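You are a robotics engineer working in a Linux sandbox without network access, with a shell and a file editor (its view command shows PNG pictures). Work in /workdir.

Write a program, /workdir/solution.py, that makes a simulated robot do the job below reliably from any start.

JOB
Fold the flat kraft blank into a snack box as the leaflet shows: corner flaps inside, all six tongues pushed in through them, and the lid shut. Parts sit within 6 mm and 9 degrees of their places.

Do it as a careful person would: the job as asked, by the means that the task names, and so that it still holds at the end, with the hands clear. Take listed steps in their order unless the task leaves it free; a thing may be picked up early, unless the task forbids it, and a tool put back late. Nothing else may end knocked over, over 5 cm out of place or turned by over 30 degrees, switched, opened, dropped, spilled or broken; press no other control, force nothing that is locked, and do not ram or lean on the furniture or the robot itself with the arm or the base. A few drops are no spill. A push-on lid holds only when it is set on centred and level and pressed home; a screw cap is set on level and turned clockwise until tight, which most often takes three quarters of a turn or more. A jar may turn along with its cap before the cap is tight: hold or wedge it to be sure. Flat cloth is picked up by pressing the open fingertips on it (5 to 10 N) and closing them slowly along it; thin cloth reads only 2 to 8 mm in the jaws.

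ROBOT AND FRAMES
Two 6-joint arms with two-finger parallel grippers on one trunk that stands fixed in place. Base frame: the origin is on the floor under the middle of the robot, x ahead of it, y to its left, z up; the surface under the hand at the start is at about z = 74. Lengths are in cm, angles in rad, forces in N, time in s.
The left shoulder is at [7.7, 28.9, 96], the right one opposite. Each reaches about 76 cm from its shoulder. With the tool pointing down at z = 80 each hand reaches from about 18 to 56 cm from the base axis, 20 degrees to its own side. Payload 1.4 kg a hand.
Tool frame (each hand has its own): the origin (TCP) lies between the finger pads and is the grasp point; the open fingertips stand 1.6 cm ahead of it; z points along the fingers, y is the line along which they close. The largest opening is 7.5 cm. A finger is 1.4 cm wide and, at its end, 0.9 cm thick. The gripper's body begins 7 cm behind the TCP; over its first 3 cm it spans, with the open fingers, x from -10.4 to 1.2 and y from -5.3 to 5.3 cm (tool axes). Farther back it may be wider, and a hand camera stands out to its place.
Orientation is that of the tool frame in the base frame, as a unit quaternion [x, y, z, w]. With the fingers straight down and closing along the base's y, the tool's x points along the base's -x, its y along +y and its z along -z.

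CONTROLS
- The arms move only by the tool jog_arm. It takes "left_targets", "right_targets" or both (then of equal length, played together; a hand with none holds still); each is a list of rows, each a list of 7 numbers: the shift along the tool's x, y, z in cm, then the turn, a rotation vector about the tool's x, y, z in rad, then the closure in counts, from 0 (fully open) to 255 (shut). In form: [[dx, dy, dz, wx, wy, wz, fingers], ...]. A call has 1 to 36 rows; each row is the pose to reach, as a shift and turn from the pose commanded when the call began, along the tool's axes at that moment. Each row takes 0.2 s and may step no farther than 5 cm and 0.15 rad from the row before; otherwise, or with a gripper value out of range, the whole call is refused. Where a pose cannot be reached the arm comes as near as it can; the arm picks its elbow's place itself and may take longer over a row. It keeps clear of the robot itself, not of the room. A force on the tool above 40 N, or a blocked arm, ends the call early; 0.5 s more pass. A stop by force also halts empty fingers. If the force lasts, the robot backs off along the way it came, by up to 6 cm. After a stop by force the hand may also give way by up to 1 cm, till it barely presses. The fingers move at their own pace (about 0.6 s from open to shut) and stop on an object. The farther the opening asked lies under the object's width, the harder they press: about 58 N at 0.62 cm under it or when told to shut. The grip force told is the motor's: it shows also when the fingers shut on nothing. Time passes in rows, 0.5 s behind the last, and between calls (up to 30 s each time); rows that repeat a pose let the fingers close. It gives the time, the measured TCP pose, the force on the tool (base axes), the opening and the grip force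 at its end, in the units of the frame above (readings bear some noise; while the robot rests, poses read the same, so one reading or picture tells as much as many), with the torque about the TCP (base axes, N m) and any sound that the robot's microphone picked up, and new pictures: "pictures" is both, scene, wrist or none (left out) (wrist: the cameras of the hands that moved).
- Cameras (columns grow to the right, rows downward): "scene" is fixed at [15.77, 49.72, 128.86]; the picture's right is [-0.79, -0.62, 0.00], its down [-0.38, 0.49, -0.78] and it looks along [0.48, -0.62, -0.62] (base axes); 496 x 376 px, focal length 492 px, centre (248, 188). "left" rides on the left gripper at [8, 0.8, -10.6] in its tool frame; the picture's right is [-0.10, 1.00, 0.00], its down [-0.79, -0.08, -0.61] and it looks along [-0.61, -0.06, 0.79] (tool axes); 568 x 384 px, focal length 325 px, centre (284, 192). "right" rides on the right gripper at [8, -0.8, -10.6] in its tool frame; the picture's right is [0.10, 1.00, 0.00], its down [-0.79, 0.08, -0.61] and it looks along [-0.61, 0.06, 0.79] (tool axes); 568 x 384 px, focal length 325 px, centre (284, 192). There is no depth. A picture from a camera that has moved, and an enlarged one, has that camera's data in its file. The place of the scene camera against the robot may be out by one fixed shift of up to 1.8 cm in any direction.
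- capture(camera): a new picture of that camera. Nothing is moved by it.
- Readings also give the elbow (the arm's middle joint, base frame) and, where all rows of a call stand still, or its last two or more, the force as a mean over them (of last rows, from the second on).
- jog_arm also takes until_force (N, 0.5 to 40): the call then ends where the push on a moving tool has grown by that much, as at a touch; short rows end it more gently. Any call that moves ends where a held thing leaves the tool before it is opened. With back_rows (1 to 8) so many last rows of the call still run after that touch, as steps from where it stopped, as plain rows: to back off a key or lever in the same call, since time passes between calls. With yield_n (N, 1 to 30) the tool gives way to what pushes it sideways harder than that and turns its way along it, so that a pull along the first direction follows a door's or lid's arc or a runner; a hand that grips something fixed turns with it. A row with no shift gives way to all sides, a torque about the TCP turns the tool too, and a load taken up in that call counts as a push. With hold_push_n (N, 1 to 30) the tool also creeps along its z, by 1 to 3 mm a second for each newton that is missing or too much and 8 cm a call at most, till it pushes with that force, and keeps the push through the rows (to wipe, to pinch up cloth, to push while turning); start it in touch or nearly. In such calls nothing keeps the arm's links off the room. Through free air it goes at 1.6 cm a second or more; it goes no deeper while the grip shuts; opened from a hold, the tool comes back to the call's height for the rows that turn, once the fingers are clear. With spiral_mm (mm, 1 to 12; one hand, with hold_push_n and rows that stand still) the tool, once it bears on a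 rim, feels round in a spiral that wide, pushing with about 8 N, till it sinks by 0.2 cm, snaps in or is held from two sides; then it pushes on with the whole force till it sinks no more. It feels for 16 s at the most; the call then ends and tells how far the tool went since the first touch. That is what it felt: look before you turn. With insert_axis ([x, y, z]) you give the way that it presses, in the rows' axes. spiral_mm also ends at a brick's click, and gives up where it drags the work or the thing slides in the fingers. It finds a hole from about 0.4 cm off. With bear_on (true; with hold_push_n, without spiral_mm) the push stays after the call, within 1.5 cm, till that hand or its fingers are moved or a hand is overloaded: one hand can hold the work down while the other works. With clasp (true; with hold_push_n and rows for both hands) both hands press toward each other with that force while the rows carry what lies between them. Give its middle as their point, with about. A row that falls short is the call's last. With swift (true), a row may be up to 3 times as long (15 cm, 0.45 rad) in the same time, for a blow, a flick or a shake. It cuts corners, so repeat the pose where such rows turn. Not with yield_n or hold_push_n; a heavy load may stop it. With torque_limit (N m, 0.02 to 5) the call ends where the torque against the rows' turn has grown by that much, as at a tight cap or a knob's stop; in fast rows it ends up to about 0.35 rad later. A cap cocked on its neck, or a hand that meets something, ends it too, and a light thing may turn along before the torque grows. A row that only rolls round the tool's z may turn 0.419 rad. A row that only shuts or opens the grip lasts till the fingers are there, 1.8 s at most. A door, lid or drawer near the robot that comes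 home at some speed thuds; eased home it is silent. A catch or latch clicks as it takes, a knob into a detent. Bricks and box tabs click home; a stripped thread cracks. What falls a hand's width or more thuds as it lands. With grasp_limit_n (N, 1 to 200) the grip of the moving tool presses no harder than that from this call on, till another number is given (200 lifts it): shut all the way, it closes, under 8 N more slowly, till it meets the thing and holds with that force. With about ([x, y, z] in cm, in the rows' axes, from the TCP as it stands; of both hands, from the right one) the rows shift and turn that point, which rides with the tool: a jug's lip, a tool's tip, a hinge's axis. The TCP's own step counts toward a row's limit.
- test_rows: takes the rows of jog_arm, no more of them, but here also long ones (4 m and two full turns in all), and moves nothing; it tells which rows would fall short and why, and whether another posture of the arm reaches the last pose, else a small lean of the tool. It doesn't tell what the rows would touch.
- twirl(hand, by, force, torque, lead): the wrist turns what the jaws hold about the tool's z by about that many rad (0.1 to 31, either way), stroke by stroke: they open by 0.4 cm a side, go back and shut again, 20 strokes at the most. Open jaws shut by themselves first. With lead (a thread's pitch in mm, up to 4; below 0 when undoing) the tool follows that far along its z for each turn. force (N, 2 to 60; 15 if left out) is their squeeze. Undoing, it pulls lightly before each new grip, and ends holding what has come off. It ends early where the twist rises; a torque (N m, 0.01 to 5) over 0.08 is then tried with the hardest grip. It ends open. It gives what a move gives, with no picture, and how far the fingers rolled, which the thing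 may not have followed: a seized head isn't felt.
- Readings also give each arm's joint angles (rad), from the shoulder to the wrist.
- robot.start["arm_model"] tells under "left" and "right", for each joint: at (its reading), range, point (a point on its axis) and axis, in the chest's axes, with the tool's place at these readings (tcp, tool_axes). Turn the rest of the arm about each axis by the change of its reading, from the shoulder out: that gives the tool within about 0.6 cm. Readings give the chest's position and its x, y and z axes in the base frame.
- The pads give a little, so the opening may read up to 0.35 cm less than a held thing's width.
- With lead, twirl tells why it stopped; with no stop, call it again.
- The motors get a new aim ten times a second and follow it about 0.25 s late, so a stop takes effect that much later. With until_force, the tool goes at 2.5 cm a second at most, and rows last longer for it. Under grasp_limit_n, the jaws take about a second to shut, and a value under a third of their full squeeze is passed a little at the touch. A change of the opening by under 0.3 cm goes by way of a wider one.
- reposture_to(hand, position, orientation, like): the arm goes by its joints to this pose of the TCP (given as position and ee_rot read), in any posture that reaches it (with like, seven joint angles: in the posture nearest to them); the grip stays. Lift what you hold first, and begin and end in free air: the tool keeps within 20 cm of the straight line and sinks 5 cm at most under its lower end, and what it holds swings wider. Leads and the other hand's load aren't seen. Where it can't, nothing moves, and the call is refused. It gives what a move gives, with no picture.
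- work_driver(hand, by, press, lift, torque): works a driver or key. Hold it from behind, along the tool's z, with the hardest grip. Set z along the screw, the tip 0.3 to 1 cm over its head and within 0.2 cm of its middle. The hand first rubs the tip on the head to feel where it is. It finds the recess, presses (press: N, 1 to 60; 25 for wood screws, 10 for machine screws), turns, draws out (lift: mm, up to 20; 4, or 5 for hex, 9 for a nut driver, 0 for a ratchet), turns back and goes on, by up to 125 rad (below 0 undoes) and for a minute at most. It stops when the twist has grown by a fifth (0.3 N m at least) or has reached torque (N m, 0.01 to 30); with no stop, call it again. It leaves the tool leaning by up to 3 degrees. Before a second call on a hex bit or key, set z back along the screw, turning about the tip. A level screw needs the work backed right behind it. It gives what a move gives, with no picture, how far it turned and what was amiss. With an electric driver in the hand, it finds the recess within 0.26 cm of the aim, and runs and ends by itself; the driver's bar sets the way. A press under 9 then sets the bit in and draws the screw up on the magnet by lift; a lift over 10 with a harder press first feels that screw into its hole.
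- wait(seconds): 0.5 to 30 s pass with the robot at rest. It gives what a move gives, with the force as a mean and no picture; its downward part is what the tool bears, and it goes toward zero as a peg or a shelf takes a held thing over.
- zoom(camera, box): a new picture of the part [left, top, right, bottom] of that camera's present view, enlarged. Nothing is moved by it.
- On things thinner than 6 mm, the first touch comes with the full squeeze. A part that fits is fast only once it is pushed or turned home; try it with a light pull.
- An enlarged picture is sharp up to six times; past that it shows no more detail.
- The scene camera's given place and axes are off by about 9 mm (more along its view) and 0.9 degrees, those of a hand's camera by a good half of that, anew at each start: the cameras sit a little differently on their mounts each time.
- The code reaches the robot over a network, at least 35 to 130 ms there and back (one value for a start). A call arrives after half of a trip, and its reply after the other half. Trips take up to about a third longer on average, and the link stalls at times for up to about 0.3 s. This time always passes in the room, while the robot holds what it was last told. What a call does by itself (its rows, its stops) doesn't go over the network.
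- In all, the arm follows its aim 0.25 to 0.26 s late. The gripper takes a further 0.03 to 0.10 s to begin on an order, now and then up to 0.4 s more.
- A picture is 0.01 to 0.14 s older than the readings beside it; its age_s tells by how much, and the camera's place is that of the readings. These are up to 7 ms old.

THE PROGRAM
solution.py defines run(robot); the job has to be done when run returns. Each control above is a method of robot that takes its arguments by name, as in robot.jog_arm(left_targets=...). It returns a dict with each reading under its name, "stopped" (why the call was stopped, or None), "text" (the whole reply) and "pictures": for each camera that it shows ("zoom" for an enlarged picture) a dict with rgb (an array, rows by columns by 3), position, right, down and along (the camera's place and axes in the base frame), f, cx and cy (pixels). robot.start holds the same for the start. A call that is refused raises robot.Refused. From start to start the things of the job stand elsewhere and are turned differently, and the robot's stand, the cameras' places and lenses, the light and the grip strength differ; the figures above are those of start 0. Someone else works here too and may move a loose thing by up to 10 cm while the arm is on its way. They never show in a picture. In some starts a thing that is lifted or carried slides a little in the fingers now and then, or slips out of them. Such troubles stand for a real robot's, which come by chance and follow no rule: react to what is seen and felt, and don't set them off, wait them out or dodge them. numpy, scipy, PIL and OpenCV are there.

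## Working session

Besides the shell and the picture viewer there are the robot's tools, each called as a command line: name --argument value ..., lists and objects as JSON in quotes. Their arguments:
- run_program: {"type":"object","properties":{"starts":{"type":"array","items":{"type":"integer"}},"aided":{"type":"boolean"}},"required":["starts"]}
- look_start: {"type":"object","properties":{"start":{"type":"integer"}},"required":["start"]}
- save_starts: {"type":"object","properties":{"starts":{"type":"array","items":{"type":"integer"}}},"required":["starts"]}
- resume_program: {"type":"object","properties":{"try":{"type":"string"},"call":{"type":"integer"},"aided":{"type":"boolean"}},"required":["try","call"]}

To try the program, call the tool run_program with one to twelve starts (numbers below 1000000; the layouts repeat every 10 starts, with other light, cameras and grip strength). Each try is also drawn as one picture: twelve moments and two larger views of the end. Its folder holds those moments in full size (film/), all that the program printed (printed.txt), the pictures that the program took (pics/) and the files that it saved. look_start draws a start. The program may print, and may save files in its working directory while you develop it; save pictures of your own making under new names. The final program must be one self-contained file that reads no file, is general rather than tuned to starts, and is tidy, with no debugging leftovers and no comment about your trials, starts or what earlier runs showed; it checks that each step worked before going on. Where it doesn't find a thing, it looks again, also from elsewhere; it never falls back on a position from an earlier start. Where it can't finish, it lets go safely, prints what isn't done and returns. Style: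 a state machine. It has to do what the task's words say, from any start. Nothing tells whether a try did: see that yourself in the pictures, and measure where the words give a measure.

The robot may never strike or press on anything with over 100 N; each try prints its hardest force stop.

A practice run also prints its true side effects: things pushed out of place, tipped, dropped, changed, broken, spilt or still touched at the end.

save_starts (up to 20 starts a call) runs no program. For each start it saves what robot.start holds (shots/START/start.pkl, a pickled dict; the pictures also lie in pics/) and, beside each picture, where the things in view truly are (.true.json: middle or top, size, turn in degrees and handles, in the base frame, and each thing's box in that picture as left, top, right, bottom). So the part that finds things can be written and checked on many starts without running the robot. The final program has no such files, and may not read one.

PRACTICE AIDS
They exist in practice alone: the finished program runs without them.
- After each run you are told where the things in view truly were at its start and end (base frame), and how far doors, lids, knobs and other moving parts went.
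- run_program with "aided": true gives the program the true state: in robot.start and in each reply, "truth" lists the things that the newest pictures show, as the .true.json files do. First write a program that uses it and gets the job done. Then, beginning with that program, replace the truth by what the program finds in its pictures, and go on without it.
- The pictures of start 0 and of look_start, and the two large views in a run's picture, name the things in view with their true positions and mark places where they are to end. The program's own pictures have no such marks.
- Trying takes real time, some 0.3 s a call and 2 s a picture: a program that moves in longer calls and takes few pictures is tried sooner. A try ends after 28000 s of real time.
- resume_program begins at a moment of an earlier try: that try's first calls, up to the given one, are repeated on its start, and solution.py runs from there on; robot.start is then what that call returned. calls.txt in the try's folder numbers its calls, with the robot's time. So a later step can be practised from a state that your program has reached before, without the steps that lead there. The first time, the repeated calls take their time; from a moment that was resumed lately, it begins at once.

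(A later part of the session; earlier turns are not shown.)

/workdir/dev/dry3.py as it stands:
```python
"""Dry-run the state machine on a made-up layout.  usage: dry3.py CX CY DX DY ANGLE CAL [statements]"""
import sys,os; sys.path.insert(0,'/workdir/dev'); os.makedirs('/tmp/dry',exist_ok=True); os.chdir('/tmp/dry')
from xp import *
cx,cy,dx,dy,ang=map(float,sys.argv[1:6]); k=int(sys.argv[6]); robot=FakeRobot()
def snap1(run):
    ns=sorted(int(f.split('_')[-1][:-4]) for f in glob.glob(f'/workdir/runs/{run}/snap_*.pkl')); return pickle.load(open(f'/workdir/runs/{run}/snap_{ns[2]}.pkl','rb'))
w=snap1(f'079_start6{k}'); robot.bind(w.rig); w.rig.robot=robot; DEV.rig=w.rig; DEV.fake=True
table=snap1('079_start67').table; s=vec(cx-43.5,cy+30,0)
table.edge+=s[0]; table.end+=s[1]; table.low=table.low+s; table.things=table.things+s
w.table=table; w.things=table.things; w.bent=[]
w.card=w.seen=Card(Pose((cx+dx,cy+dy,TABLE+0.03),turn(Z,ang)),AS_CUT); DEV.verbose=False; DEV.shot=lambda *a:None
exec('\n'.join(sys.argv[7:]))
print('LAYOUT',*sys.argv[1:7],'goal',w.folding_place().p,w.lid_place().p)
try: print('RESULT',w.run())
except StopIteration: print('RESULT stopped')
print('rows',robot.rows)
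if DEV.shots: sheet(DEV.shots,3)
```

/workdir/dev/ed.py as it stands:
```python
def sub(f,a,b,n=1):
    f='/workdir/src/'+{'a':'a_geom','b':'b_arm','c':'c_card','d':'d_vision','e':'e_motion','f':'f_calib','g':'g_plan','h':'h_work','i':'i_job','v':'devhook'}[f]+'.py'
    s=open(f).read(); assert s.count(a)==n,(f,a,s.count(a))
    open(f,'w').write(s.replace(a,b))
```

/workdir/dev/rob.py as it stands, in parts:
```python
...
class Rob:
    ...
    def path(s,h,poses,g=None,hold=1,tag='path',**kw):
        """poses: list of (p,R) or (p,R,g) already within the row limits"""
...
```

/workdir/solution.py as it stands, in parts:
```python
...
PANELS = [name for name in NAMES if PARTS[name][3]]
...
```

```bash
cd /workdir; python3 - <<'E'
import sys; sys.path.insert(0,'dev')
from ed import sub
sub('i','''            if state is None:
                return None
''','''            if state is None:
                return next((f"tuck {name}" for name in PANELS if "flap" in name and self.card.angles[name] > 101), None)
''')
E
python3 dev/build.py; cp -r src dev/src_v2d; cp solution.py dev/solution_v2d.py; timeout 300 python3 dev/dry3.py 43.5 -30 6 27 60 7 2>&1 | tail -5; cmp solution.py dev/solution_v2d.py && echo same
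```

```text
/workdir/solution.py 2225 lines; longest 124
STATE 0 tuck_flap frontflapL t=39 cpu=40
STATE 0 shut_lid  t=40 cpu=40
STATE 0 press_rim lip t=41 cpu=41
RESULT None
rows 3594
same
```

run_program --starts '[170,171,172,173,174,175,176,177,178,179]'

```text
start 170: the program ran to its end; ended at 1722 s after 993 calls; force stops 0; side effects: none; picture: runs/093_start170/film.png
truly, at the start (base frame, cm): kraft snack box middle [52.2, -5.7, 74.0], turned 25.0 degrees; kraft snack box left front tongue middle [43.4, -14.1, 75.0], turned to -0.0 degrees (shut 65.0, open 0.0); kraft snack box left back tongue middle [40.1, -7.0, 75.0], turned to -0.0 degrees (shut 65.0, open 0.0); kraft snack box left wall middle [43.2, -9.8, 74.7], turned to 12.0 degrees (shut 90.0, open 0.0); kraft snack box left front corner flap middle [47.1, -17.5, 74.7], turned to -0.0 degrees (shut 90.0, open 0.0); large gold collar middle [43.5, -30.0, 75.7], turned -90.0 degrees; kraft snack box left back corner flap middle [40.9, -1.5, 74.0], turned to 0.0 degrees (shut 90.0, open 0.0); kraft snack box left lid tongue middle [34.6, 10.1, 74.4], turned to -0.0 degrees (shut 36.0, open 0.0); kraft snack box left lid corner flap middle [33.3, 13.4, 74.3], turned to -0.0 degrees (shut 90.0, open 0.0); kraft snack box left lid skirt middle [36.5, 6.8, 74.3], turned to 12.0 degrees (shut 90.0, open 0.0); kraft snack box front wall middle [55.9, -13.6, 74.7], turned to 12.0 degrees (shut 90.0, open 0.0); kraft snack box back wall middle [48.4, 2.4, 74.0], turned to -0.0 degrees (shut 90.0, open 0.0); kraft snack box lid lip middle [41.5, 17.2, 74.4], turned to 12.0 degrees (shut 90.0, open 0.0); kraft snack box lid middle [44.6, 10.6, 74.0], turned to -0.0 degrees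 (shut 90.0, open 0.0); small gold collar middle [61.0, -32.5, 75.5], turned -90.0 degrees; kraft snack box right wall middle [61.1, -1.5, 74.7], turned to 12.0 degrees (shut 90.0, open 0.0)
truly, at the end (base frame, cm): kraft snack box right lid tongue middle [40.2, 10.3, 78.6], turned to 33.1 degrees (shut 36.0, open 0.0); large gold collar middle [43.5, -30.0, 75.7], turned -90.0 degrees; kraft snack box lid lip middle [47.3, 12.8, 78.9], turned to 83.4 degrees (shut 90.0, open 0.0); kraft snack box right lid skirt middle [40.0, 6.5, 79.0], turned to 89.6 degrees (shut 90.0, open 0.0); kraft snack box front wall middle [47.3, 12.5, 77.2], turned to 88.7 degrees (shut 90.0, open 0.0); kraft snack box right wall middle [40.6, 6.5, 77.1], turned to 90.3 degrees (shut 90.0, open 0.0); kraft snack box lid middle [47.5, 6.8, 80.4], turned to 91.3 degrees (shut 90.0, open 0.0); kraft snack box right back corner flap middle [40.9, 2.4, 76.9], turned to 90.0 degrees (shut 90.0, open 0.0); kraft snack box left lid corner flap middle [54.7, 11.3, 78.8], turned to 92.7 degrees (shut 90.0, open 0.0); kraft snack box left lid tongue middle [54.5, 10.7, 78.5], turned to 42.4 degrees (shut 36.0, open 0.0); kraft tape roll middle [54.5, 34.5, 75.8], turned -90.0 degrees; kraft snack box left lid skirt middle [55.0, 6.9, 79.0], turned to 90.3 degrees (shut 90.0, open 0.0); kraft snack box back wall middle [47.7, 0.9, 77.3], turned to 89.0 degrees (shut 90.0, open 0.0); tower base middle [44.5, -49.5, 75.7], turned -90.0 degrees; small gold collar middle [61.0, -32.5, 75.5], turned -90.0 degrees; wide hub middle [66.5, 37.0, 79.9], turned -90.0 degrees
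truly, parts that move: kraft snack box left front tongue turns from 65 (shut) to 0 (open) degrees: -0 at the start, -0 to 94.2 on the way, 67.4 at the end; kraft snack box left back tongue turns from 65 (shut) to 0 (open) degrees: -0 at the start, -0 to 90 on the way, 66 at the end; kraft snack box left wall turns from 90 (shut) to 0 (open) degrees: 12 at the start, 12 to 139.4 on the way, 90.3 at the end; kraft snack box left front corner flap turns from 90 (shut) to 0 (open) degrees: -0 at the start, -0.1 to 151.8 on the way, 90 at the end; kraft snack box left back corner flap turns from 90 (shut) to 0 (open) degrees: 0 at the start, 0 to 152.8 on the way, 90 at the end; kraft snack box left lid tongue turns from 36 (shut) to 0 (open) degrees: -0 at the start, -0 to 97.5 on the way, 42.4 at the end; kraft snack box left lid corner flap turns from 90 (shut) to 0 (open) degrees: -0 at the start, -0.1 to 160.3 on the way, 92.7 at the end; kraft snack box left lid skirt turns from 90 (shut) to 0 (open) degrees: 12 at the start, 12 to 155.7 on the way, 90.3 at the end
bend tongues wallR: the card is not where it was
bend tongues wallR: the card is not where it was
The box is folded and shut.

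start 171: the program ran to its end; ended at 1571 s after 849 calls; force stops 0; side effects: none; picture: runs/093_start171/film.png
truly, at the start (base frame, cm): kraft snack box middle [54.8, -3.7, 74.0], turned 19.0 degrees; kraft snack box left lid tongue middle [39.0, 13.8, 74.4], turned to -0.0 degrees (shut 36.0, open 0.0); kraft snack box left lid corner flap middle [38.0, 17.2, 74.3], turned to -0.0 degrees (shut 90.0, open 0.0); kraft snack box left lid skirt middle [40.5, 10.3, 74.3], turned to 12.0 degrees (shut 90.0, open 0.0); kraft snack box left front tongue middle [45.2, -11.2, 75.0], turned to -0.0 degrees (shut 65.0, open 0.0); kraft snack box left front corner flap middle [48.5, -15.0, 74.7], turned to -0.0 degrees (shut 90.0, open 0.0); large gold collar middle [53.5, -25.0, 75.7], turned -90.0 degrees; kraft snack box left wall middle [45.5, -6.9, 74.7], turned to 12.0 degrees (shut 90.0, open 0.0); kraft snack box left back corner flap middle [44.1, 1.6, 74.0], turned to 0.0 degrees (shut 90.0, open 0.0); kraft snack box lid lip middle [46.6, 20.2, 74.4], turned to 12.0 degrees (shut 90.0, open 0.0); kraft snack box left back tongue middle [42.6, -3.8, 75.0], turned to -0.0 degrees (shut 65.0, open 0.0); kraft snack box lid middle [49.0, 13.3, 74.0], turned to -0.0 degrees (shut 90.0, open 0.0); kraft snack box front wall middle [57.7, -12.0, 74.7], turned to 12.0 degrees (shut 90.0, open 0.0); kraft snack box back wall middle [51.9, 4.7, 74.0], turned to -0.0 degrees (shut 90.0, open 0.0); kraft snack box right lid skirt middle [57.4, 16.2, 74.3], turned to 12.0 degrees (shut 90.0, open 0.0); tower base middle [54.5, -44.5, 75.7], turned -90.0 degrees
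truly, at the end (base frame, cm): kraft snack box right lid tongue middle [43.0, 11.3, 78.6], turned to 33.6 degrees (shut 36.0, open 0.0); kraft snack box right lid skirt middle [42.9, 7.6, 79.0], turned to 90.7 degrees (shut 90.0, open 0.0); kraft snack box lid lip middle [50.1, 13.9, 78.9], turned to 83.4 degrees (shut 90.0, open 0.0); kraft snack box right wall middle [43.5, 7.6, 77.1], turned to 90.3 degrees (shut 90.0, open 0.0); kraft snack box front wall middle [50.2, 13.6, 77.2], turned to 88.6 degrees (shut 90.0, open 0.0); kraft snack box lid middle [50.4, 7.9, 80.4], turned to 91.3 degrees (shut 90.0, open 0.0); large gold collar middle [53.5, -25.0, 75.7], turned -90.0 degrees; kraft snack box right back corner flap middle [43.8, 3.5, 76.9], turned to 89.8 degrees (shut 90.0, open 0.0); kraft snack box left lid corner flap middle [57.5, 12.5, 78.8], turned to 92.2 degrees (shut 90.0, open 0.0); kraft snack box left lid tongue middle [57.4, 11.9, 78.6], turned to 33.5 degrees (shut 36.0, open 0.0); kraft snack box back wall middle [50.6, 2.1, 77.3], turned to 89.0 degrees (shut 90.0, open 0.0); kraft snack box left lid skirt middle [57.9, 8.1, 79.0], turned to 90.8 degrees (shut 90.0, open 0.0); tower base middle [54.5, -44.5, 75.7], turned -90.0 degrees; kraft tape roll middle [64.5, 39.5, 75.8], turned -90.0 degrees; small gold collar middle [71.0, -27.5, 75.5], turned -90.0 degrees
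truly, parts that move: kraft snack box left lid tongue turns from 36 (shut) to 0 (open) degrees: -0 at the start, -0 to 75.3 on the way, 33.5 at the end; kraft snack box left lid corner flap turns from 90 (shut) to 0 (open) degrees: -0 at the start, -0.1 to 158.4 on the way, 92.2 at the end; kraft snack box left lid skirt turns from 90 (shut) to 0 (open) degrees: 12 at the start, 12 to 147.5 on the way, 90.8 at the end; kraft snack box left front tongue turns from 65 (shut) to 0 (open) degrees: -0 at the start, -0 to 87.5 on the way, 69.1 at the end; kraft snack box left front corner flap turns from 90 (shut) to 0 (open) degrees: -0 at the start, -0 to 150.3 on the way, 89.9 at the end; kraft snack box left wall turns from 90 (shut) to 0 (open) degrees: 12 at the start, 12 to 137.8 on the way, 90.3 at the end; kraft snack box left back corner flap turns from 90 (shut) to 0 (open) degrees: 0 at the start, 0 to 151 on the way, 89.9 at the end; kraft snack box lid lip turns from 90 (shut) to 0 (open) degrees: 12 at the start, 0 to 91.6 on the way, 83.4 at the end
The box is folded and shut.

start 172: the program ran to its end; ended at 1596 s after 886 calls; force stops 0; side effects: none; picture: runs/093_start172/film.png
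truly, at the start (base frame, cm): kraft snack box middle [55.7, -0.2, 74.0], turned 23.0 degrees; kraft snack box left front tongue middle [46.6, -8.3, 75.0], turned to -0.0 degrees (shut 65.0, open 0.0); kraft snack box left back tongue middle [43.6, -1.1, 75.0], turned to -0.0 degrees (shut 65.0, open 0.0); kraft snack box left wall middle [46.7, -4.1, 74.7], turned to 11.9 degrees (shut 90.0, open 0.0); kraft snack box left front corner flap middle [50.2, -11.9, 74.7], turned to -0.0 degrees (shut 90.0, open 0.0); kraft snack box left lid tongue middle [38.7, 16.1, 74.4], turned to -0.0 degrees (shut 36.0, open 0.0); kraft snack box left back corner flap middle [44.6, 4.3, 74.0], turned to 0.0 degrees (shut 90.0, open 0.0); kraft snack box left lid skirt middle [40.5, 12.8, 74.3], turned to 12.0 degrees (shut 90.0, open 0.0); kraft snack box left lid corner flap middle [37.5, 19.5, 74.3], turned to -0.0 degrees (shut 90.0, open 0.0); large gold collar middle [53.5, -25.0, 75.7], turned -90.0 degrees; kraft snack box front wall middle [59.2, -8.3, 74.7], turned to 11.8 degrees (shut 90.0, open 0.0); kraft snack box lid middle [48.7, 16.3, 74.0], turned to -0.0 degrees (shut 90.0, open 0.0); kraft snack box lid lip middle [45.8, 23.0, 74.4], turned to 12.0 degrees (shut 90.0, open 0.0); kraft snack box back wall middle [52.2, 8.0, 74.0], turned to -0.0 degrees (shut 90.0, open 0.0); kraft snack box right lid skirt middle [56.9, 19.8, 74.3], turned to 12.0 degrees (shut 90.0, open 0.0); kraft snack box right lid tongue middle [55.7, 23.4, 74.4], turned to -0.0 degrees (shut 36.0, open 0.0)
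truly, at the end (base frame, cm): kraft snack box right lid tongue middle [42.6, 10.9, 78.5], turned to 37.1 degrees (shut 36.0, open 0.0); kraft snack box right lid skirt middle [42.4, 7.1, 79.0], turned to 90.1 degrees (shut 90.0, open 0.0); kraft snack box lid lip middle [49.7, 13.5, 78.9], turned to 83.3 degrees (shut 90.0, open 0.0); kraft snack box right wall middle [43.1, 7.1, 77.1], turned to 90.3 degrees (shut 90.0, open 0.0); kraft snack box front wall middle [49.7, 13.2, 77.2], turned to 88.6 degrees (shut 90.0, open 0.0); kraft snack box lid middle [49.9, 7.5, 80.4], turned to 91.3 degrees (shut 90.0, open 0.0); large gold collar middle [53.5, -25.0, 75.7], turned -90.0 degrees; kraft snack box right back corner flap middle [43.4, 3.1, 76.9], turned to 90.0 degrees (shut 90.0, open 0.0); kraft snack box left lid corner flap middle [57.1, 12.2, 78.8], turned to 92.0 degrees (shut 90.0, open 0.0); kraft snack box left lid tongue middle [57.1, 11.5, 78.5], turned to 40.6 degrees (shut 36.0, open 0.0); kraft snack box back wall middle [50.2, 1.7, 77.3], turned to 89.0 degrees (shut 90.0, open 0.0); kraft snack box left lid skirt middle [57.6, 7.8, 79.0], turned to 84.7 degrees (shut 90.0, open 0.0); tower base middle [54.5, -44.5, 75.7], turned -90.0 degrees; kraft tape roll middle [64.5, 39.5, 75.8], turned -90.0 degrees; small gold collar middle [71.0, -27.5, 75.5], turned -90.0 degrees
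truly, parts that move: kraft snack box left front tongue turns from 65 (shut) to 0 (open) degrees: -0 at the start, -0 to 85.1 on the way, 68.9 at the end; kraft snack box left back tongue turns from 65 (shut) to 0 (open) degrees: -0 at the start, -0 to 96 on the way, 66.6 at the end; kraft snack box left wall turns from 90 (shut) to 0 (open) degrees: 11.9 at the start, 11.9 to 139.3 on the way, 90.3 at the end; kraft snack box left front corner flap turns from 90 (shut) to 0 (open) degrees: -0 at the start, -0.1 to 154.5 on the way, 90 at the end; kraft snack box left lid tongue turns from 36 (shut) to 0 (open) degrees: -0 at the start, -0 to 96.6 on the way, 40.6 at the end; kraft snack box left back corner flap turns from 90 (shut) to 0 (open) degrees: 0 at the start, 0 to 150.3 on the way, 89.9 at the end; kraft snack box left lid skirt turns from 90 (shut) to 0 (open) degrees: 12 at the start, 12 to 151.8 on the way, 84.7 at the end; kraft snack box left lid corner flap turns from 90 (shut) to 0 (open) degrees: -0 at the start, -0.1 to 161 on the way, 92 at the end
shut lid: the card is not where it was
The box is folded and shut.

start 173: the program ran to its end; ended at 1635 s after 922 calls; force stops 0; side effects: none; picture: runs/093_start173/film.png
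truly, at the start (base frame, cm): kraft snack box middle [48.0, 4.7, 74.0], turned 7.0 degrees; kraft snack box left front corner flap middle [39.6, -5.0, 74.7], turned to -0.0 degrees (shut 90.0, open 0.0); kraft snack box left front tongue middle [37.1, -0.6, 75.0], turned to -0.0 degrees (shut 65.0, open 0.0); large gold collar middle [43.5, -20.0, 75.7], turned -90.0 degrees; kraft snack box left back tongue middle [36.1, 7.1, 75.0], turned to -0.0 degrees (shut 65.0, open 0.0); kraft snack box left wall middle [38.3, 3.5, 74.7], turned to 12.0 degrees (shut 90.0, open 0.0); kraft snack box left back corner flap middle [38.6, 12.1, 74.0], turned to 0.0 degrees (shut 90.0, open 0.0); kraft snack box left lid skirt middle [36.9, 21.4, 74.3], turned to 12.0 degrees (shut 90.0, open 0.0); kraft snack box left lid tongue middle [36.1, 25.1, 74.4], turned to -0.0 degrees (shut 36.0, open 0.0); kraft snack box front wall middle [49.2, -4.0, 74.7], turned to 12.0 degrees (shut 90.0, open 0.0); kraft snack box left lid corner flap middle [35.8, 28.6, 74.3], turned to -0.0 degrees (shut 90.0, open 0.0); kraft snack box back wall middle [46.9, 13.6, 74.0], turned to -0.0 degrees (shut 90.0, open 0.0); kraft snack box lid middle [45.8, 22.6, 74.0], turned to -0.0 degrees (shut 90.0, open 0.0); kraft snack box lid lip middle [44.8, 29.8, 74.4], turned to 12.0 degrees (shut 90.0, open 0.0); kraft snack box right back corner flap middle [55.3, 14.2, 74.0], turned to 0.0 degrees (shut 90.0, open 0.0); kraft snack box right front corner flap middle [58.7, -2.6, 74.7], turned to -0.0 degrees (shut 90.0, open 0.0)
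truly, at the end (base frame, cm): kraft snack box right lid tongue middle [39.1, 11.4, 78.6], turned to 36.9 degrees (shut 36.0, open 0.0); large gold collar middle [43.5, -20.0, 75.7], turned -90.0 degrees; kraft snack box lid lip middle [46.2, 14.2, 78.9], turned to 83.4 degrees (shut 90.0, open 0.0); kraft snack box right lid skirt middle [39.0, 7.7, 79.0], turned to 90.0 degrees (shut 90.0, open 0.0); kraft snack box front wall middle [46.2, 13.8, 77.2], turned to 88.6 degrees (shut 90.0, open 0.0); kraft snack box right wall middle [39.6, 7.7, 77.1], turned to 90.1 degrees (shut 90.0, open 0.0); kraft snack box lid middle [46.5, 8.1, 80.4], turned to 91.3 degrees (shut 90.0, open 0.0); tower base middle [44.5, -39.5, 75.7], turned -90.0 degrees; kraft snack box right back corner flap middle [40.0, 3.6, 76.9], turned to 89.5 degrees (shut 90.0, open 0.0); kraft snack box left lid corner flap middle [53.6, 12.9, 78.8], turned to 92.0 degrees (shut 90.0, open 0.0); kraft snack box left lid tongue middle [53.7, 12.3, 78.5], turned to 35.0 degrees (shut 36.0, open 0.0); kraft snack box left lid skirt middle [54.2, 8.5, 79.0], turned to 84.1 degrees (shut 90.0, open 0.0); kraft snack box back wall middle [46.8, 2.3, 77.3], turned to 89.0 degrees (shut 90.0, open 0.0); small gold collar middle [61.0, -22.5, 75.5], turned -90.0 degrees; kraft tape roll middle [54.5, 44.5, 75.8], turned -90.0 degrees; thumb nut middle [62.0, -36.5, 75.8], turned 90.0 degrees
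truly, parts that move: kraft snack box left front corner flap turns from 90 (shut) to 0 (open) degrees: -0 at the start, -0 to 151.5 on the way, 89.8 at the end; kraft snack box left front tongue turns from 65 (shut) to 0 (open) degrees: -0 at the start, -0 to 78.3 on the way, 64.5 at the end; kraft snack box left back tongue turns from 65 (shut) to 0 (open) degrees: -0 at the start, -0 to 87.9 on the way, 63.8 at the end; kraft snack box left wall turns from 90 (shut) to 0 (open) degrees: 12 at the start, 12 to 140.1 on the way, 90.2 at the end; kraft snack box left back corner flap turns from 90 (shut) to 0 (open) degrees: 0 at the start, 0 to 155.7 on the way, 89.7 at the end; kraft snack box left lid skirt turns from 90 (shut) to 0 (open) degrees: 12 at the start, 12 to 154.7 on the way, 84.1 at the end; kraft snack box left lid tongue turns from 36 (shut) to 0 (open) degrees: -0 at the start, -0 to 75.1 on the way, 35 at the end; kraft snack box front wall turns from 90 (shut) to 0 (open) degrees: 12 at the start, 0.6 to 91.1 on the way, 88.6 at the end
The box is folded and shut.

start 174: the program ran to its end; ended at 1631 s after 894 calls; force stops 0; side effects: none; picture: runs/093_start174/film.png
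truly, at the start (base frame, cm): kraft snack box middle [54.1, -5.1, 74.0], turned 41.0 degrees; kraft snack box left lid corner flap middle [30.7, 8.1, 74.3], turned to -0.0 degrees (shut 90.0, open 0.0); kraft snack box left lid tongue middle [32.9, 5.3, 74.4], turned to -0.0 degrees (shut 36.0, open 0.0); kraft snack box lid lip middle [37.6, 14.0, 74.4], turned to 12.0 degrees (shut 90.0, open 0.0); kraft snack box left lid skirt middle [35.6, 2.6, 74.3], turned to 12.0 degrees (shut 90.0, open 0.0); kraft snack box lid middle [42.4, 8.5, 74.0], turned to -0.0 degrees (shut 90.0, open 0.0); kraft snack box left back tongue middle [42.8, -9.7, 75.0], turned to -0.0 degrees (shut 65.0, open 0.0); kraft snack box left front tongue middle [47.9, -15.6, 75.0], turned to -0.0 degrees (shut 65.0, open 0.0); kraft snack box right lid corner flap middle [44.5, 19.9, 74.3], turned to -0.0 degrees (shut 90.0, open 0.0); kraft snack box left wall middle [46.6, -11.6, 74.7], turned to 11.9 degrees (shut 90.0, open 0.0); kraft snack box right lid tongue middle [47.0, 17.3, 74.4], turned to -0.0 degrees (shut 36.0, open 0.0); kraft snack box right lid skirt middle [49.2, 14.3, 74.3], turned to 12.0 degrees (shut 90.0, open 0.0); kraft snack box left back corner flap middle [42.1, -4.2, 74.0], turned to 0.0 degrees (shut 90.0, open 0.0); kraft snack box left front corner flap middle [52.4, -17.9, 74.7], turned to -0.0 degrees (shut 90.0, open 0.0); kraft snack box back wall middle [48.3, 1.6, 74.0], turned to -0.0 degrees (shut 90.0, open 0.0); large gold collar middle [53.5, -30.0, 75.7], turned -90.0 degrees
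truly, at the end (base frame, cm): kraft snack box right lid tongue middle [42.9, 11.6, 78.6], turned to 33.8 degrees (shut 36.0, open 0.0); kraft snack box right lid skirt middle [42.8, 7.8, 79.0], turned to 90.6 degrees (shut 90.0, open 0.0); kraft snack box lid lip middle [49.9, 14.4, 78.9], turned to 83.4 degrees (shut 90.0, open 0.0); kraft snack box right wall middle [43.4, 7.8, 77.1], turned to 90.3 degrees (shut 90.0, open 0.0); kraft snack box front wall middle [49.9, 14.0, 77.2], turned to 88.6 degrees (shut 90.0, open 0.0); kraft snack box lid middle [50.3, 8.3, 80.4], turned to 91.3 degrees (shut 90.0, open 0.0); large gold collar middle [53.5, -30.0, 75.7], turned -90.0 degrees; kraft snack box right back corner flap middle [43.8, 3.8, 76.9], turned to 90.0 degrees (shut 90.0, open 0.0); kraft snack box left lid corner flap middle [57.4, 13.2, 78.8], turned to 91.1 degrees (shut 90.0, open 0.0); kraft snack box left lid tongue middle [57.3, 12.5, 78.6], turned to 34.2 degrees (shut 36.0, open 0.0); kraft snack box back wall middle [50.7, 2.5, 77.3], turned to 89.0 degrees (shut 90.0, open 0.0); kraft snack box left lid skirt middle [57.9, 8.8, 79.0], turned to 89.0 degrees (shut 90.0, open 0.0); kraft tape roll middle [64.5, 34.5, 75.8], turned -90.0 degrees; tower base middle [54.5, -49.5, 75.7], turned -90.0 degrees; small gold collar middle [71.0, -32.5, 75.5], turned -90.0 degrees
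truly, parts that move: kraft snack box left lid corner flap turns from 90 (shut) to 0 (open) degrees: -0 at the start, -0.1 to 158.4 on the way, 91.1 at the end; kraft snack box left lid tongue turns from 36 (shut) to 0 (open) degrees: -0 at the start, -0 to 80.3 on the way, 34.2 at the end; kraft snack box lid lip turns from 90 (shut) to 0 (open) degrees: 12 at the start, 0 to 91.6 on the way, 83.4 at the end; kraft snack box left lid skirt turns from 90 (shut) to 0 (open) degrees: 12 at the start, 12 to 146.1 on the way, 89 at the end; kraft snack box lid turns from 90 (shut) to 0 (open) degrees: -0 at the start, -10.2 to 91.4 on the way, 91.3 at the end; kraft snack box left back tongue turns from 65 (shut) to 0 (open) degrees: -0 at the start, -0 to 104.1 on the way, 68.6 at the end; kraft snack box left front tongue turns from 65 (shut) to 0 (open) degrees: -0 at the start, -0 to 86 on the way, 65.6 at the end; kraft snack box right lid corner flap turns from 90 (shut) to 0 (open) degrees: -0 at the start, -0 to 160 on the way, 91.5 at the end
tuck flap frontflapL: the card is not where it was
The box is folded and shut.

start 175: the program ran to its end; ended at 1673 s after 902 calls; force stops 0; side effects: none; picture: runs/093_start175/film.png
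truly, at the start (base frame, cm): kraft snack box middle [50.4, -12.8, 74.0], turned 2.0 degrees; kraft snack box left front corner flap middle [41.1, -21.7, 74.7], turned to -0.0 degrees (shut 90.0, open 0.0); large gold collar middle [48.5, -35.0, 75.7], turned -90.0 degrees; kraft snack box left front tongue middle [39.0, -17.1, 75.0], turned to -0.0 degrees (shut 65.0, open 0.0); kraft snack box left lid skirt middle [40.8, 4.8, 74.3], turned to 12.0 degrees (shut 90.0, open 0.0); kraft snack box left lid tongue middle [40.3, 8.6, 74.4], turned to -0.0 degrees (shut 36.0, open 0.0); kraft snack box left lid corner flap middle [40.3, 12.1, 74.3], turned to -0.0 degrees (shut 90.0, open 0.0); kraft snack box front wall middle [50.7, -21.5, 74.7], turned to 12.0 degrees (shut 90.0, open 0.0); kraft snack box left back tongue middle [38.7, -9.3, 75.0], turned to -0.0 degrees (shut 65.0, open 0.0); kraft snack box left wall middle [40.5, -13.1, 74.7], turned to 12.0 degrees (shut 90.0, open 0.0); kraft snack box left back corner flap middle [41.6, -4.6, 74.0], turned to 0.0 degrees (shut 90.0, open 0.0); kraft snack box lid middle [49.7, 5.2, 74.0], turned to -0.0 degrees (shut 90.0, open 0.0); kraft snack box lid lip middle [49.4, 12.5, 74.4], turned to 12.0 degrees (shut 90.0, open 0.0); kraft snack box back wall middle [50.0, -3.9, 74.0], turned to -0.0 degrees (shut 90.0, open 0.0); kraft snack box right front corner flap middle [60.3, -21.0, 74.7], turned to -0.0 degrees (shut 90.0, open 0.0); tower base middle [49.5, -54.5, 75.7], turned -90.0 degrees
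truly, at the end (base frame, cm): kraft snack box middle [46.4, 8.6, 74.0], turned -177.0 degrees; kraft snack box right lid tongue middle [39.0, 12.0, 78.5], turned to 37.0 degrees (shut 36.0, open 0.0); kraft snack box lid lip middle [46.1, 14.7, 78.9], turned to 83.5 degrees (shut 90.0, open 0.0); kraft snack box right lid skirt middle [38.9, 8.2, 79.0], turned to 89.5 degrees (shut 90.0, open 0.0); kraft snack box front wall middle [46.1, 14.3, 77.2], turned to 88.7 degrees (shut 90.0, open 0.0); kraft snack box right wall middle [39.5, 8.2, 77.1], turned to 90.3 degrees (shut 90.0, open 0.0); kraft snack box lid middle [46.4, 8.6, 80.4], turned to 91.3 degrees (shut 90.0, open 0.0); large gold collar middle [48.5, -35.0, 75.7], turned -90.0 degrees; kraft snack box right back corner flap middle [39.9, 4.2, 76.9], turned to 89.8 degrees (shut 90.0, open 0.0); kraft snack box left lid corner flap middle [53.5, 13.4, 78.8], turned to 92.1 degrees (shut 90.0, open 0.0); kraft snack box left lid tongue middle [53.4, 12.7, 78.6], turned to 32.0 degrees (shut 36.0, open 0.0); kraft snack box left lid skirt middle [53.9, 9.0, 79.0], turned to 90.8 degrees (shut 90.0, open 0.0); kraft snack box back wall middle [46.7, 2.8, 77.3], turned to 89.0 degrees (shut 90.0, open 0.0); kraft tape roll middle [59.5, 29.5, 75.8], turned -90.0 degrees; tower base middle [49.5, -54.5, 75.7], turned -90.0 degrees; small gold collar middle [66.0, -37.5, 75.5], turned -90.0 degrees
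truly, parts that move: kraft snack box left front corner flap turns from 90 (shut) to 0 (open) degrees: -0 at the start, -0 to 151.9 on the way, 89.8 at the end; kraft snack box left front tongue turns from 65 (shut) to 0 (open) degrees: -0 at the start, -0 to 81.9 on the way, 62 at the end; kraft snack box left lid skirt turns from 90 (shut) to 0 (open) degrees: 12 at the start, 12 to 154.9 on the way, 90.8 at the end; kraft snack box left lid tongue turns from 36 (shut) to 0 (open) degrees: -0 at the start, -0 to 74.1 on the way, 32 at the end; kraft snack box left lid corner flap turns from 90 (shut) to 0 (open) degrees: -0 at the start, -0.1 to 162.4 on the way, 92.1 at the end; kraft snack box front wall turns from 90 (shut) to 0 (open) degrees: 12 at the start, 1.3 to 91.1 on the way, 88.7 at the end; kraft snack box left back tongue turns from 65 (shut) to 0 (open) degrees: -0 at the start, -0 to 88.3 on the way, 67.3 at the end; kraft snack box left wall turns from 90 (shut) to 0 (open) degrees: 12 at the start, 12 to 139.1 on the way, 90.2 at the end
The box is folded and shut.

start 176: the program ran to its end; ended at 1589 s after 862 calls; force stops 0; side effects: none; picture: runs/093_start176/film.png
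truly, at the start (base frame, cm): kraft snack box middle [52.7, -11.2, 74.0], turned 24.0 degrees; kraft snack box left lid corner flap middle [34.0, 8.1, 74.3], turned to -0.0 degrees (shut 90.0, open 0.0); kraft snack box left lid tongue middle [35.4, 4.8, 74.4], turned to -0.0 degrees (shut 36.0, open 0.0); kraft snack box left lid skirt middle [37.2, 1.5, 74.3], turned to 12.0 degrees (shut 90.0, open 0.0); kraft snack box lid lip middle [42.3, 11.9, 74.4], turned to 12.0 degrees (shut 90.0, open 0.0); kraft snack box lid middle [45.3, 5.2, 74.0], turned to -0.0 degrees (shut 90.0, open 0.0); kraft snack box left back tongue middle [40.5, -12.4, 75.0], turned to -0.0 degrees (shut 65.0, open 0.0); kraft snack box left back corner flap middle [41.5, -6.9, 74.0], turned to 0.0 degrees (shut 90.0, open 0.0); kraft snack box right lid corner flap middle [50.6, 15.6, 74.3], turned to -0.0 degrees (shut 90.0, open 0.0); kraft snack box left front tongue middle [43.7, -19.5, 75.0], turned to -0.0 degrees (shut 65.0, open 0.0); kraft snack box left wall middle [43.7, -15.2, 74.7], turned to 12.0 degrees (shut 90.0, open 0.0); kraft snack box right lid tongue middle [52.2, 12.4, 74.4], turned to -0.0 degrees (shut 36.0, open 0.0); kraft snack box back wall middle [49.0, -3.1, 74.0], turned to -0.0 degrees (shut 90.0, open 0.0); kraft snack box right lid skirt middle [53.5, 8.9, 74.3], turned to 12.0 degrees (shut 90.0, open 0.0); kraft snack box left front corner flap middle [47.4, -23.0, 74.7], turned to -0.0 degrees (shut 90.0, open 0.0); kraft snack box right back corner flap middle [56.9, 0.0, 74.0], turned to 0.0 degrees (shut 90.0, open 0.0)
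truly, at the end (base frame, cm): kraft snack box right lid tongue middle [40.1, 10.8, 78.6], turned to 31.1 degrees (shut 36.0, open 0.0); kraft snack box lid lip middle [47.2, 13.4, 78.9], turned to 83.5 degrees (shut 90.0, open 0.0); kraft snack box right lid skirt middle [39.9, 7.1, 79.0], turned to 90.6 degrees (shut 90.0, open 0.0); kraft snack box front wall middle [47.2, 13.0, 77.2], turned to 88.7 degrees (shut 90.0, open 0.0); kraft snack box right wall middle [40.6, 7.1, 77.1], turned to 90.3 degrees (shut 90.0, open 0.0); kraft snack box lid middle [47.4, 7.3, 80.4], turned to 91.3 degrees (shut 90.0, open 0.0); large gold collar middle [48.5, -35.0, 75.7], turned -90.0 degrees; kraft snack box right back corner flap middle [40.8, 3.0, 76.9], turned to 89.9 degrees (shut 90.0, open 0.0); kraft snack box left lid corner flap middle [54.6, 11.9, 78.8], turned to 91.5 degrees (shut 90.0, open 0.0); kraft snack box left lid tongue middle [54.7, 11.3, 78.6], turned to 33.0 degrees (shut 36.0, open 0.0); kraft snack box left lid skirt middle [55.1, 7.6, 79.0], turned to 85.8 degrees (shut 90.0, open 0.0); kraft snack box back wall middle [47.6, 1.5, 77.3], turned to 89.0 degrees (shut 90.0, open 0.0); kraft tape roll middle [59.5, 29.5, 75.8], turned -90.0 degrees; tower base middle [49.5, -54.5, 75.7], turned -90.0 degrees; tape dispenser middle [62.4, 46.0, 78.5], turned -90.0 degrees; small gold collar middle [66.0, -37.5, 75.5], turned -90.0 degrees
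truly, parts that move: kraft snack box left lid corner flap turns from 90 (shut) to 0 (open) degrees: -0 at the start, -0.1 to 159.2 on the way, 91.5 at the end; kraft snack box left lid tongue turns from 36 (shut) to 0 (open) degrees: -0 at the start, -0 to 73.4 on the way, 33 at the end; kraft snack box left lid skirt turns from 90 (shut) to 0 (open) degrees: 12 at the start, 12 to 150 on the way, 85.8 at the end; kraft snack box lid lip turns from 90 (shut) to 0 (open) degrees: 12 at the start, 0 to 91 on the way, 83.5 at the end; kraft snack box lid turns from 90 (shut) to 0 (open) degrees: -0 at the start, -6.4 to 91.4 on the way, 91.3 at the end; kraft snack box left back tongue turns from 65 (shut) to 0 (open) degrees: -0 at the start, -0 to 93.3 on the way, 67.3 at the end; kraft snack box left back corner flap turns from 90 (shut) to 0 (open) degrees: 0 at the start, 0 to 146.9 on the way, 90 at the end; kraft snack box right lid corner flap turns from 90 (shut) to 0 (open) degrees: -0 at the start, -0.1 to 159.7 on the way, 91.8 at the end
The box is folded and shut.

start 177: the program ran to its end; ended at 1505 s after 835 calls; force stops 0; side effects: none; picture: runs/093_start177/film.png
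truly, at the start (base frame, cm): kraft snack box middle [44.6, -4.2, 74.0], turned -1.0 degrees; kraft snack box left front corner flap middle [34.7, -12.6, 74.7], turned to -0.0 degrees (shut 90.0, open 0.0); kraft snack box left front tongue middle [32.9, -7.8, 75.0], turned to -0.0 degrees (shut 65.0, open 0.0); kraft snack box front wall middle [44.3, -13.0, 74.7], turned to 11.8 degrees (shut 90.0, open 0.0); large gold collar middle [43.5, -30.0, 75.7], turned -90.0 degrees; kraft snack box left wall middle [34.7, -4.0, 74.7], turned to 11.9 degrees (shut 90.0, open 0.0); kraft snack box left back tongue middle [33.1, 0.0, 75.0], turned to -0.0 degrees (shut 65.0, open 0.0); kraft snack box right front corner flap middle [54.0, -13.1, 74.7], turned to -0.0 degrees (shut 90.0, open 0.0); kraft snack box left lid skirt middle [36.1, 13.9, 74.3], turned to 12.0 degrees (shut 90.0, open 0.0); kraft snack box left back corner flap middle [36.3, 4.5, 74.0], turned to 0.0 degrees (shut 90.0, open 0.0); kraft snack box left lid tongue middle [35.9, 17.7, 74.4], turned to -0.0 degrees (shut 36.0, open 0.0); kraft snack box right front tongue middle [56.0, -8.4, 75.0], turned to -0.0 degrees (shut 65.0, open 0.0); kraft snack box right wall middle [54.4, -4.5, 74.7], turned to 11.9 degrees (shut 90.0, open 0.0); kraft snack box left lid corner flap middle [36.1, 21.2, 74.3], turned to -0.0 degrees (shut 90.0, open 0.0); kraft snack box back wall middle [44.8, 4.7, 74.0], turned to -0.0 degrees (shut 90.0, open 0.0); kraft snack box lid middle [45.0, 13.7, 74.0], turned to -0.0 degrees (shut 90.0, open 0.0)
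truly, at the end (base frame, cm): kraft snack box right lid tongue middle [40.5, 11.3, 78.6], turned to 32.8 degrees (shut 36.0, open 0.0); large gold collar middle [43.5, -30.0, 75.7], turned -90.0 degrees; kraft snack box lid lip middle [47.6, 13.9, 78.9], turned to 83.5 degrees (shut 90.0, open 0.0); kraft snack box right lid skirt middle [40.3, 7.6, 79.0], turned to 90.6 degrees (shut 90.0, open 0.0); kraft snack box front wall middle [47.6, 13.5, 77.2], turned to 88.6 degrees (shut 90.0, open 0.0); kraft snack box right wall middle [40.9, 7.6, 77.1], turned to 90.3 degrees (shut 90.0, open 0.0); kraft snack box lid middle [47.8, 7.8, 80.4], turned to 91.3 degrees (shut 90.0, open 0.0); kraft snack box right back corner flap middle [41.2, 3.5, 76.9], turned to 89.9 degrees (shut 90.0, open 0.0); kraft snack box left lid corner flap middle [55.0, 12.4, 78.8], turned to 92.3 degrees (shut 90.0, open 0.0); kraft snack box left lid tongue middle [54.9, 11.8, 78.5], turned to 40.9 degrees (shut 36.0, open 0.0); kraft tape roll middle [54.5, 34.5, 75.8], turned -90.0 degrees; kraft snack box left lid skirt middle [55.3, 8.0, 79.0], turned to 90.3 degrees (shut 90.0, open 0.0); kraft snack box back wall middle [48.0, 2.0, 77.3], turned to 89.0 degrees (shut 90.0, open 0.0); tower base middle [44.5, -49.5, 75.7], turned -90.0 degrees; small gold collar middle [61.0, -32.5, 75.5], turned -90.0 degrees; wide hub middle [66.5, 37.0, 79.9], turned -90.0 degrees
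truly, parts that move: kraft snack box left front corner flap turns from 90 (shut) to 0 (open) degrees: -0 at the start, -0.2 to 152.7 on the way, 89.7 at the end; kraft snack box left front tongue turns from 65 (shut) to 0 (open) degrees: -0 at the start, -0 to 86.6 on the way, 69.6 at the end; kraft snack box front wall turns from 90 (shut) to 0 (open) degrees: 11.8 at the start, 0.2 to 91.1 on the way, 88.6 at the end; kraft snack box left wall turns from 90 (shut) to 0 (open) degrees: 11.9 at the start, 11.9 to 138.4 on the way, 90.1 at the end; kraft snack box left back tongue turns from 65 (shut) to 0 (open) degrees: -0 at the start, -0 to 87.9 on the way, 65.7 at the end; kraft snack box right front corner flap turns from 90 (shut) to 0 (open) degrees: -0 at the start, -0.1 to 151.7 on the way, 89.9 at the end; kraft snack box left lid skirt turns from 90 (shut) to 0 (open) degrees: 12 at the start, 12 to 150.7 on the way, 90.3 at the end; kraft snack box left back corner flap turns from 90 (shut) to 0 (open) degrees: 0 at the start, 0 to 151.8 on the way, 89.5 at the end
The box is folded and shut.

start 178: the program ran to its end; ended at 1544 s after 855 calls; force stops 0; side effects: none; picture: runs/093_start178/film.png
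truly, at the start (base frame, cm): kraft snack box middle [51.2, -1.0, 74.0], turned 6.0 degrees; kraft snack box left front corner flap middle [42.4, -10.5, 74.7], turned to -0.0 degrees (shut 90.0, open 0.0); kraft snack box left front tongue middle [40.1, -6.0, 75.0], turned to -0.0 degrees (shut 65.0, open 0.0); large gold collar middle [48.5, -25.0, 75.7], turned -90.0 degrees; kraft snack box left wall middle [41.4, -2.0, 74.7], turned to 12.0 degrees (shut 90.0, open 0.0); kraft snack box left lid skirt middle [40.5, 16.0, 74.3], turned to 12.0 degrees (shut 90.0, open 0.0); kraft snack box left lid tongue middle [39.9, 19.7, 74.4], turned to -0.0 degrees (shut 36.0, open 0.0); kraft snack box front wall middle [52.0, -9.7, 74.7], turned to 12.0 degrees (shut 90.0, open 0.0); kraft snack box left lid corner flap middle [39.7, 23.3, 74.3], turned to -0.0 degrees (shut 90.0, open 0.0); kraft snack box left back tongue middle [39.3, 1.8, 75.0], turned to -0.0 degrees (shut 65.0, open 0.0); kraft snack box left back corner flap middle [42.0, 6.6, 74.0], turned to 0.0 degrees (shut 90.0, open 0.0); kraft snack box lid middle [49.5, 16.9, 74.0], turned to -0.0 degrees (shut 90.0, open 0.0); kraft snack box lid lip middle [48.7, 24.1, 74.4], turned to 12.0 degrees (shut 90.0, open 0.0); kraft snack box back wall middle [50.3, 7.9, 74.0], turned to -0.0 degrees (shut 90.0, open 0.0); kraft snack box right front corner flap middle [61.6, -8.6, 74.7], turned to -0.0 degrees (shut 90.0, open 0.0); kraft snack box right front tongue middle [63.1, -3.8, 75.0], turned to -0.0 degrees (shut 65.0, open 0.0)
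truly, at the end (base frame, cm): kraft snack box right lid tongue middle [40.2, 10.4, 78.5], turned to 38.8 degrees (shut 36.0, open 0.0); kraft snack box lid lip middle [47.3, 13.0, 78.9], turned to 83.4 degrees (shut 90.0, open 0.0); kraft snack box right lid skirt middle [39.9, 6.6, 79.0], turned to 89.8 degrees (shut 90.0, open 0.0); large gold collar middle [48.5, -25.0, 75.7], turned -90.0 degrees; kraft snack box front wall middle [47.3, 12.7, 77.2], turned to 88.6 degrees (shut 90.0, open 0.0); kraft snack box right wall middle [40.6, 6.6, 77.1], turned to 90.3 degrees (shut 90.0, open 0.0); kraft snack box lid middle [47.5, 7.0, 80.4], turned to 91.3 degrees (shut 90.0, open 0.0); kraft snack box right back corner flap middle [40.9, 2.6, 76.9], turned to 90.0 degrees (shut 90.0, open 0.0); kraft snack box left lid corner flap middle [54.7, 11.6, 78.8], turned to 92.0 degrees (shut 90.0, open 0.0); kraft snack box left lid tongue middle [54.7, 11.0, 78.5], turned to 34.9 degrees (shut 36.0, open 0.0); kraft snack box left lid skirt middle [55.2, 7.2, 79.0], turned to 84.0 degrees (shut 90.0, open 0.0); kraft snack box back wall middle [47.7, 1.1, 77.3], turned to 89.0 degrees (shut 90.0, open 0.0); tower base middle [49.5, -44.5, 75.7], turned -90.0 degrees; kraft tape roll middle [59.5, 39.5, 75.8], turned -90.0 degrees; small gold collar middle [66.0, -27.5, 75.5], turned -90.0 degrees; thumb nut middle [67.0, -41.5, 75.8], turned 90.0 degrees
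truly, parts that move: kraft snack box left front corner flap turns from 90 (shut) to 0 (open) degrees: -0 at the start, -0 to 151.3 on the way, 89.9 at the end; kraft snack box left front tongue turns from 65 (shut) to 0 (open) degrees: -0 at the start, -0 to 92.7 on the way, 67.2 at the end; kraft snack box left wall turns from 90 (shut) to 0 (open) degrees: 12 at the start, 12 to 139.2 on the way, 90.3 at the end; kraft snack box left lid skirt turns from 90 (shut) to 0 (open) degrees: 12 at the start, 12 to 148.2 on the way, 84 at the end; kraft snack box left lid tongue turns from 36 (shut) to 0 (open) degrees: -0 at the start, -0 to 75.3 on the way, 34.9 at the end; kraft snack box front wall turns from 90 (shut) to 0 (open) degrees: 12 at the start, 1.2 to 91.1 on the way, 88.6 at the end; kraft snack box left lid corner flap turns from 90 (shut) to 0 (open) degrees: -0 at the start, -0.1 to 160.9 on the way, 92 at the end; kraft snack box left back tongue turns from 65 (shut) to 0 (open) degrees: -0 at the start, -0 to 85.6 on the way, 70.2 at the end
The box is folded and shut.

start 179: the program ran to its end; ended at 1928 s after 1013 calls; force stops 0; side effects: none; picture: runs/093_start179/film.png
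truly, at the start (base frame, cm): kraft snack box middle [45.8, -3.4, 74.0], turned -21.0 degrees; kraft snack box left back tongue middle [36.4, 4.5, 75.0], turned to -0.0 degrees (shut 65.0, open 0.0); large gold collar middle [43.5, -25.0, 75.7], turned -90.0 degrees; kraft snack box left wall middle [36.6, 0.2, 74.7], turned to 12.0 degrees (shut 90.0, open 0.0); kraft snack box left front tongue middle [33.6, -2.8, 75.0], turned to -0.0 degrees (shut 65.0, open 0.0); kraft snack box left back corner flap middle [41.0, 7.6, 74.0], turned to 0.0 degrees (shut 90.0, open 0.0); kraft snack box front wall middle [42.6, -11.6, 74.7], turned to 12.0 degrees (shut 90.0, open 0.0); kraft snack box left front corner flap middle [33.7, -7.9, 74.7], turned to -0.0 degrees (shut 90.0, open 0.0); kraft snack box left lid skirt middle [44.0, 16.6, 74.3], turned to 12.0 degrees (shut 90.0, open 0.0); kraft snack box back wall middle [49.0, 4.9, 74.0], turned to -0.0 degrees (shut 90.0, open 0.0); kraft snack box left lid tongue middle [45.0, 20.2, 74.4], turned to -0.0 degrees (shut 36.0, open 0.0); kraft snack box right front corner flap middle [51.6, -14.9, 74.7], turned to -0.0 degrees (shut 90.0, open 0.0); kraft snack box lid middle [52.3, 13.4, 74.0], turned to -0.0 degrees (shut 90.0, open 0.0); kraft snack box left lid corner flap middle [46.5, 23.4, 74.3], turned to -0.0 degrees (shut 90.0, open 0.0); kraft snack box right front tongue middle [55.1, -11.2, 75.0], turned to -0.0 degrees (shut 65.0, open 0.0); kraft snack box right wall middle [54.9, -7.0, 74.7], turned to 12.0 degrees (shut 90.0, open 0.0)
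truly, at the end (base frame, cm): large gold collar middle [43.5, -25.0, 75.7], turned -90.0 degrees; kraft snack box right lid tongue middle [40.0, 11.7, 78.5], turned to 40.6 degrees (shut 36.0, open 0.0); kraft snack box lid lip middle [47.0, 14.5, 78.9], turned to 83.2 degrees (shut 90.0, open 0.0); kraft snack box right lid skirt middle [39.8, 8.0, 79.0], turned to 89.9 degrees (shut 90.0, open 0.0); kraft snack box front wall middle [47.0, 14.1, 77.2], turned to 88.6 degrees (shut 90.0, open 0.0); kraft snack box right wall middle [40.5, 8.0, 77.1], turned to 90.1 degrees (shut 90.0, open 0.0); kraft snack box lid middle [47.3, 8.4, 80.4], turned to 91.3 degrees (shut 90.0, open 0.0); kraft snack box right back corner flap middle [40.8, 3.9, 76.9], turned to 89.5 degrees (shut 90.0, open 0.0); kraft snack box left lid corner flap middle [54.5, 13.2, 78.8], turned to 90.7 degrees (shut 90.0, open 0.0); kraft snack box left lid tongue middle [54.4, 12.6, 78.5], turned to 35.1 degrees (shut 36.0, open 0.0); tower base middle [44.5, -44.5, 75.7], turned -90.0 degrees; kraft snack box left lid skirt middle [55.0, 8.8, 79.0], turned to 86.4 degrees (shut 90.0, open 0.0); kraft snack box back wall middle [47.7, 2.6, 77.3], turned to 89.0 degrees (shut 90.0, open 0.0); kraft tape roll middle [54.5, 39.5, 75.8], turned -90.0 degrees; small gold collar middle [61.0, -27.5, 75.5], turned -90.0 degrees; thumb nut middle [62.0, -41.5, 75.8], turned 90.0 degrees
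truly, parts that move: kraft snack box left back tongue turns from 65 (shut) to 0 (open) degrees: -0 at the start, -0 to 94.7 on the way, 65.6 at the end; kraft snack box left wall turns from 90 (shut) to 0 (open) degrees: 12 at the start, 12 to 139 on the way, 90.3 at the end; kraft snack box left front tongue turns from 65 (shut) to 0 (open) degrees: -0 at the start, -0 to 87.1 on the way, 66.1 at the end; kraft snack box left back corner flap turns from 90 (shut) to 0 (open) degrees: 0 at the start, 0 to 151.7 on the way, 90 at the end; kraft snack box front wall turns from 90 (shut) to 0 (open) degrees: 12 at the start, 0.4 to 91.1 on the way, 88.6 at the end; kraft snack box left front corner flap turns from 90 (shut) to 0 (open) degrees: -0 at the start, -0.2 to 151.8 on the way, 90 at the end; kraft snack box left lid skirt turns from 90 (shut) to 0 (open) degrees: 12 at the start, 11.9 to 149.6 on the way, 86.4 at the end; kraft snack box back wall turns from 90 (shut) to 0 (open) degrees: -0 at the start, -1.4 to 90.9 on the way, 89 at the end
shut lid: the card is not where it was
The box is folded and shut.
```

```bash
cd /workdir; cat dev/inside.py; python3 dev/inside.py 'runs/093_start17*'; ls runs/093_start170 runs/093_start170/film; ls runs/093_start170/pics | tail -5
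```

```text
import sys,glob,cv2,numpy as np
rows=[]
for d in sorted(glob.glob(sys.argv[1])):
    f=sorted(glob.glob(d+'/pics/*_left.png')+glob.glob(d+'/pics/*_right.png'),key=lambda s:int(s.split('/')[-1].split('_')[0]))
    ims=[cv2.imread(x)[:250,60:520] for x in f[-6:-4]]
    im=np.hstack(ims); im=np.clip(255*(im/255.)**0.6,0,255).astype('u1'); cv2.putText(im,d[-7:],(5,18),0,0.6,(0,0,255),2); rows.append(im)
rows+= [rows[0]*0]*(len(rows)%2)
cv2.imwrite('/tmp/inside.png',np.vstack([np.hstack(rows[k:k+2]) for k in range(0,len(rows),2)]))
runs/093_start170:
calls.txt
film
film.png
pics
printed.txt
solution.py

runs/093_start170/film:
00_0s.png
01_53s.png
02_98s.png
03_170s.png
04_267s.png
05_415s.png
06_576s.png
07_788s.png
08_977s.png
09_1201s.png
10_1404s.png
11_1722s.png
987_left.png
990_right.json
990_right.png
994_left.json
994_left.png
```

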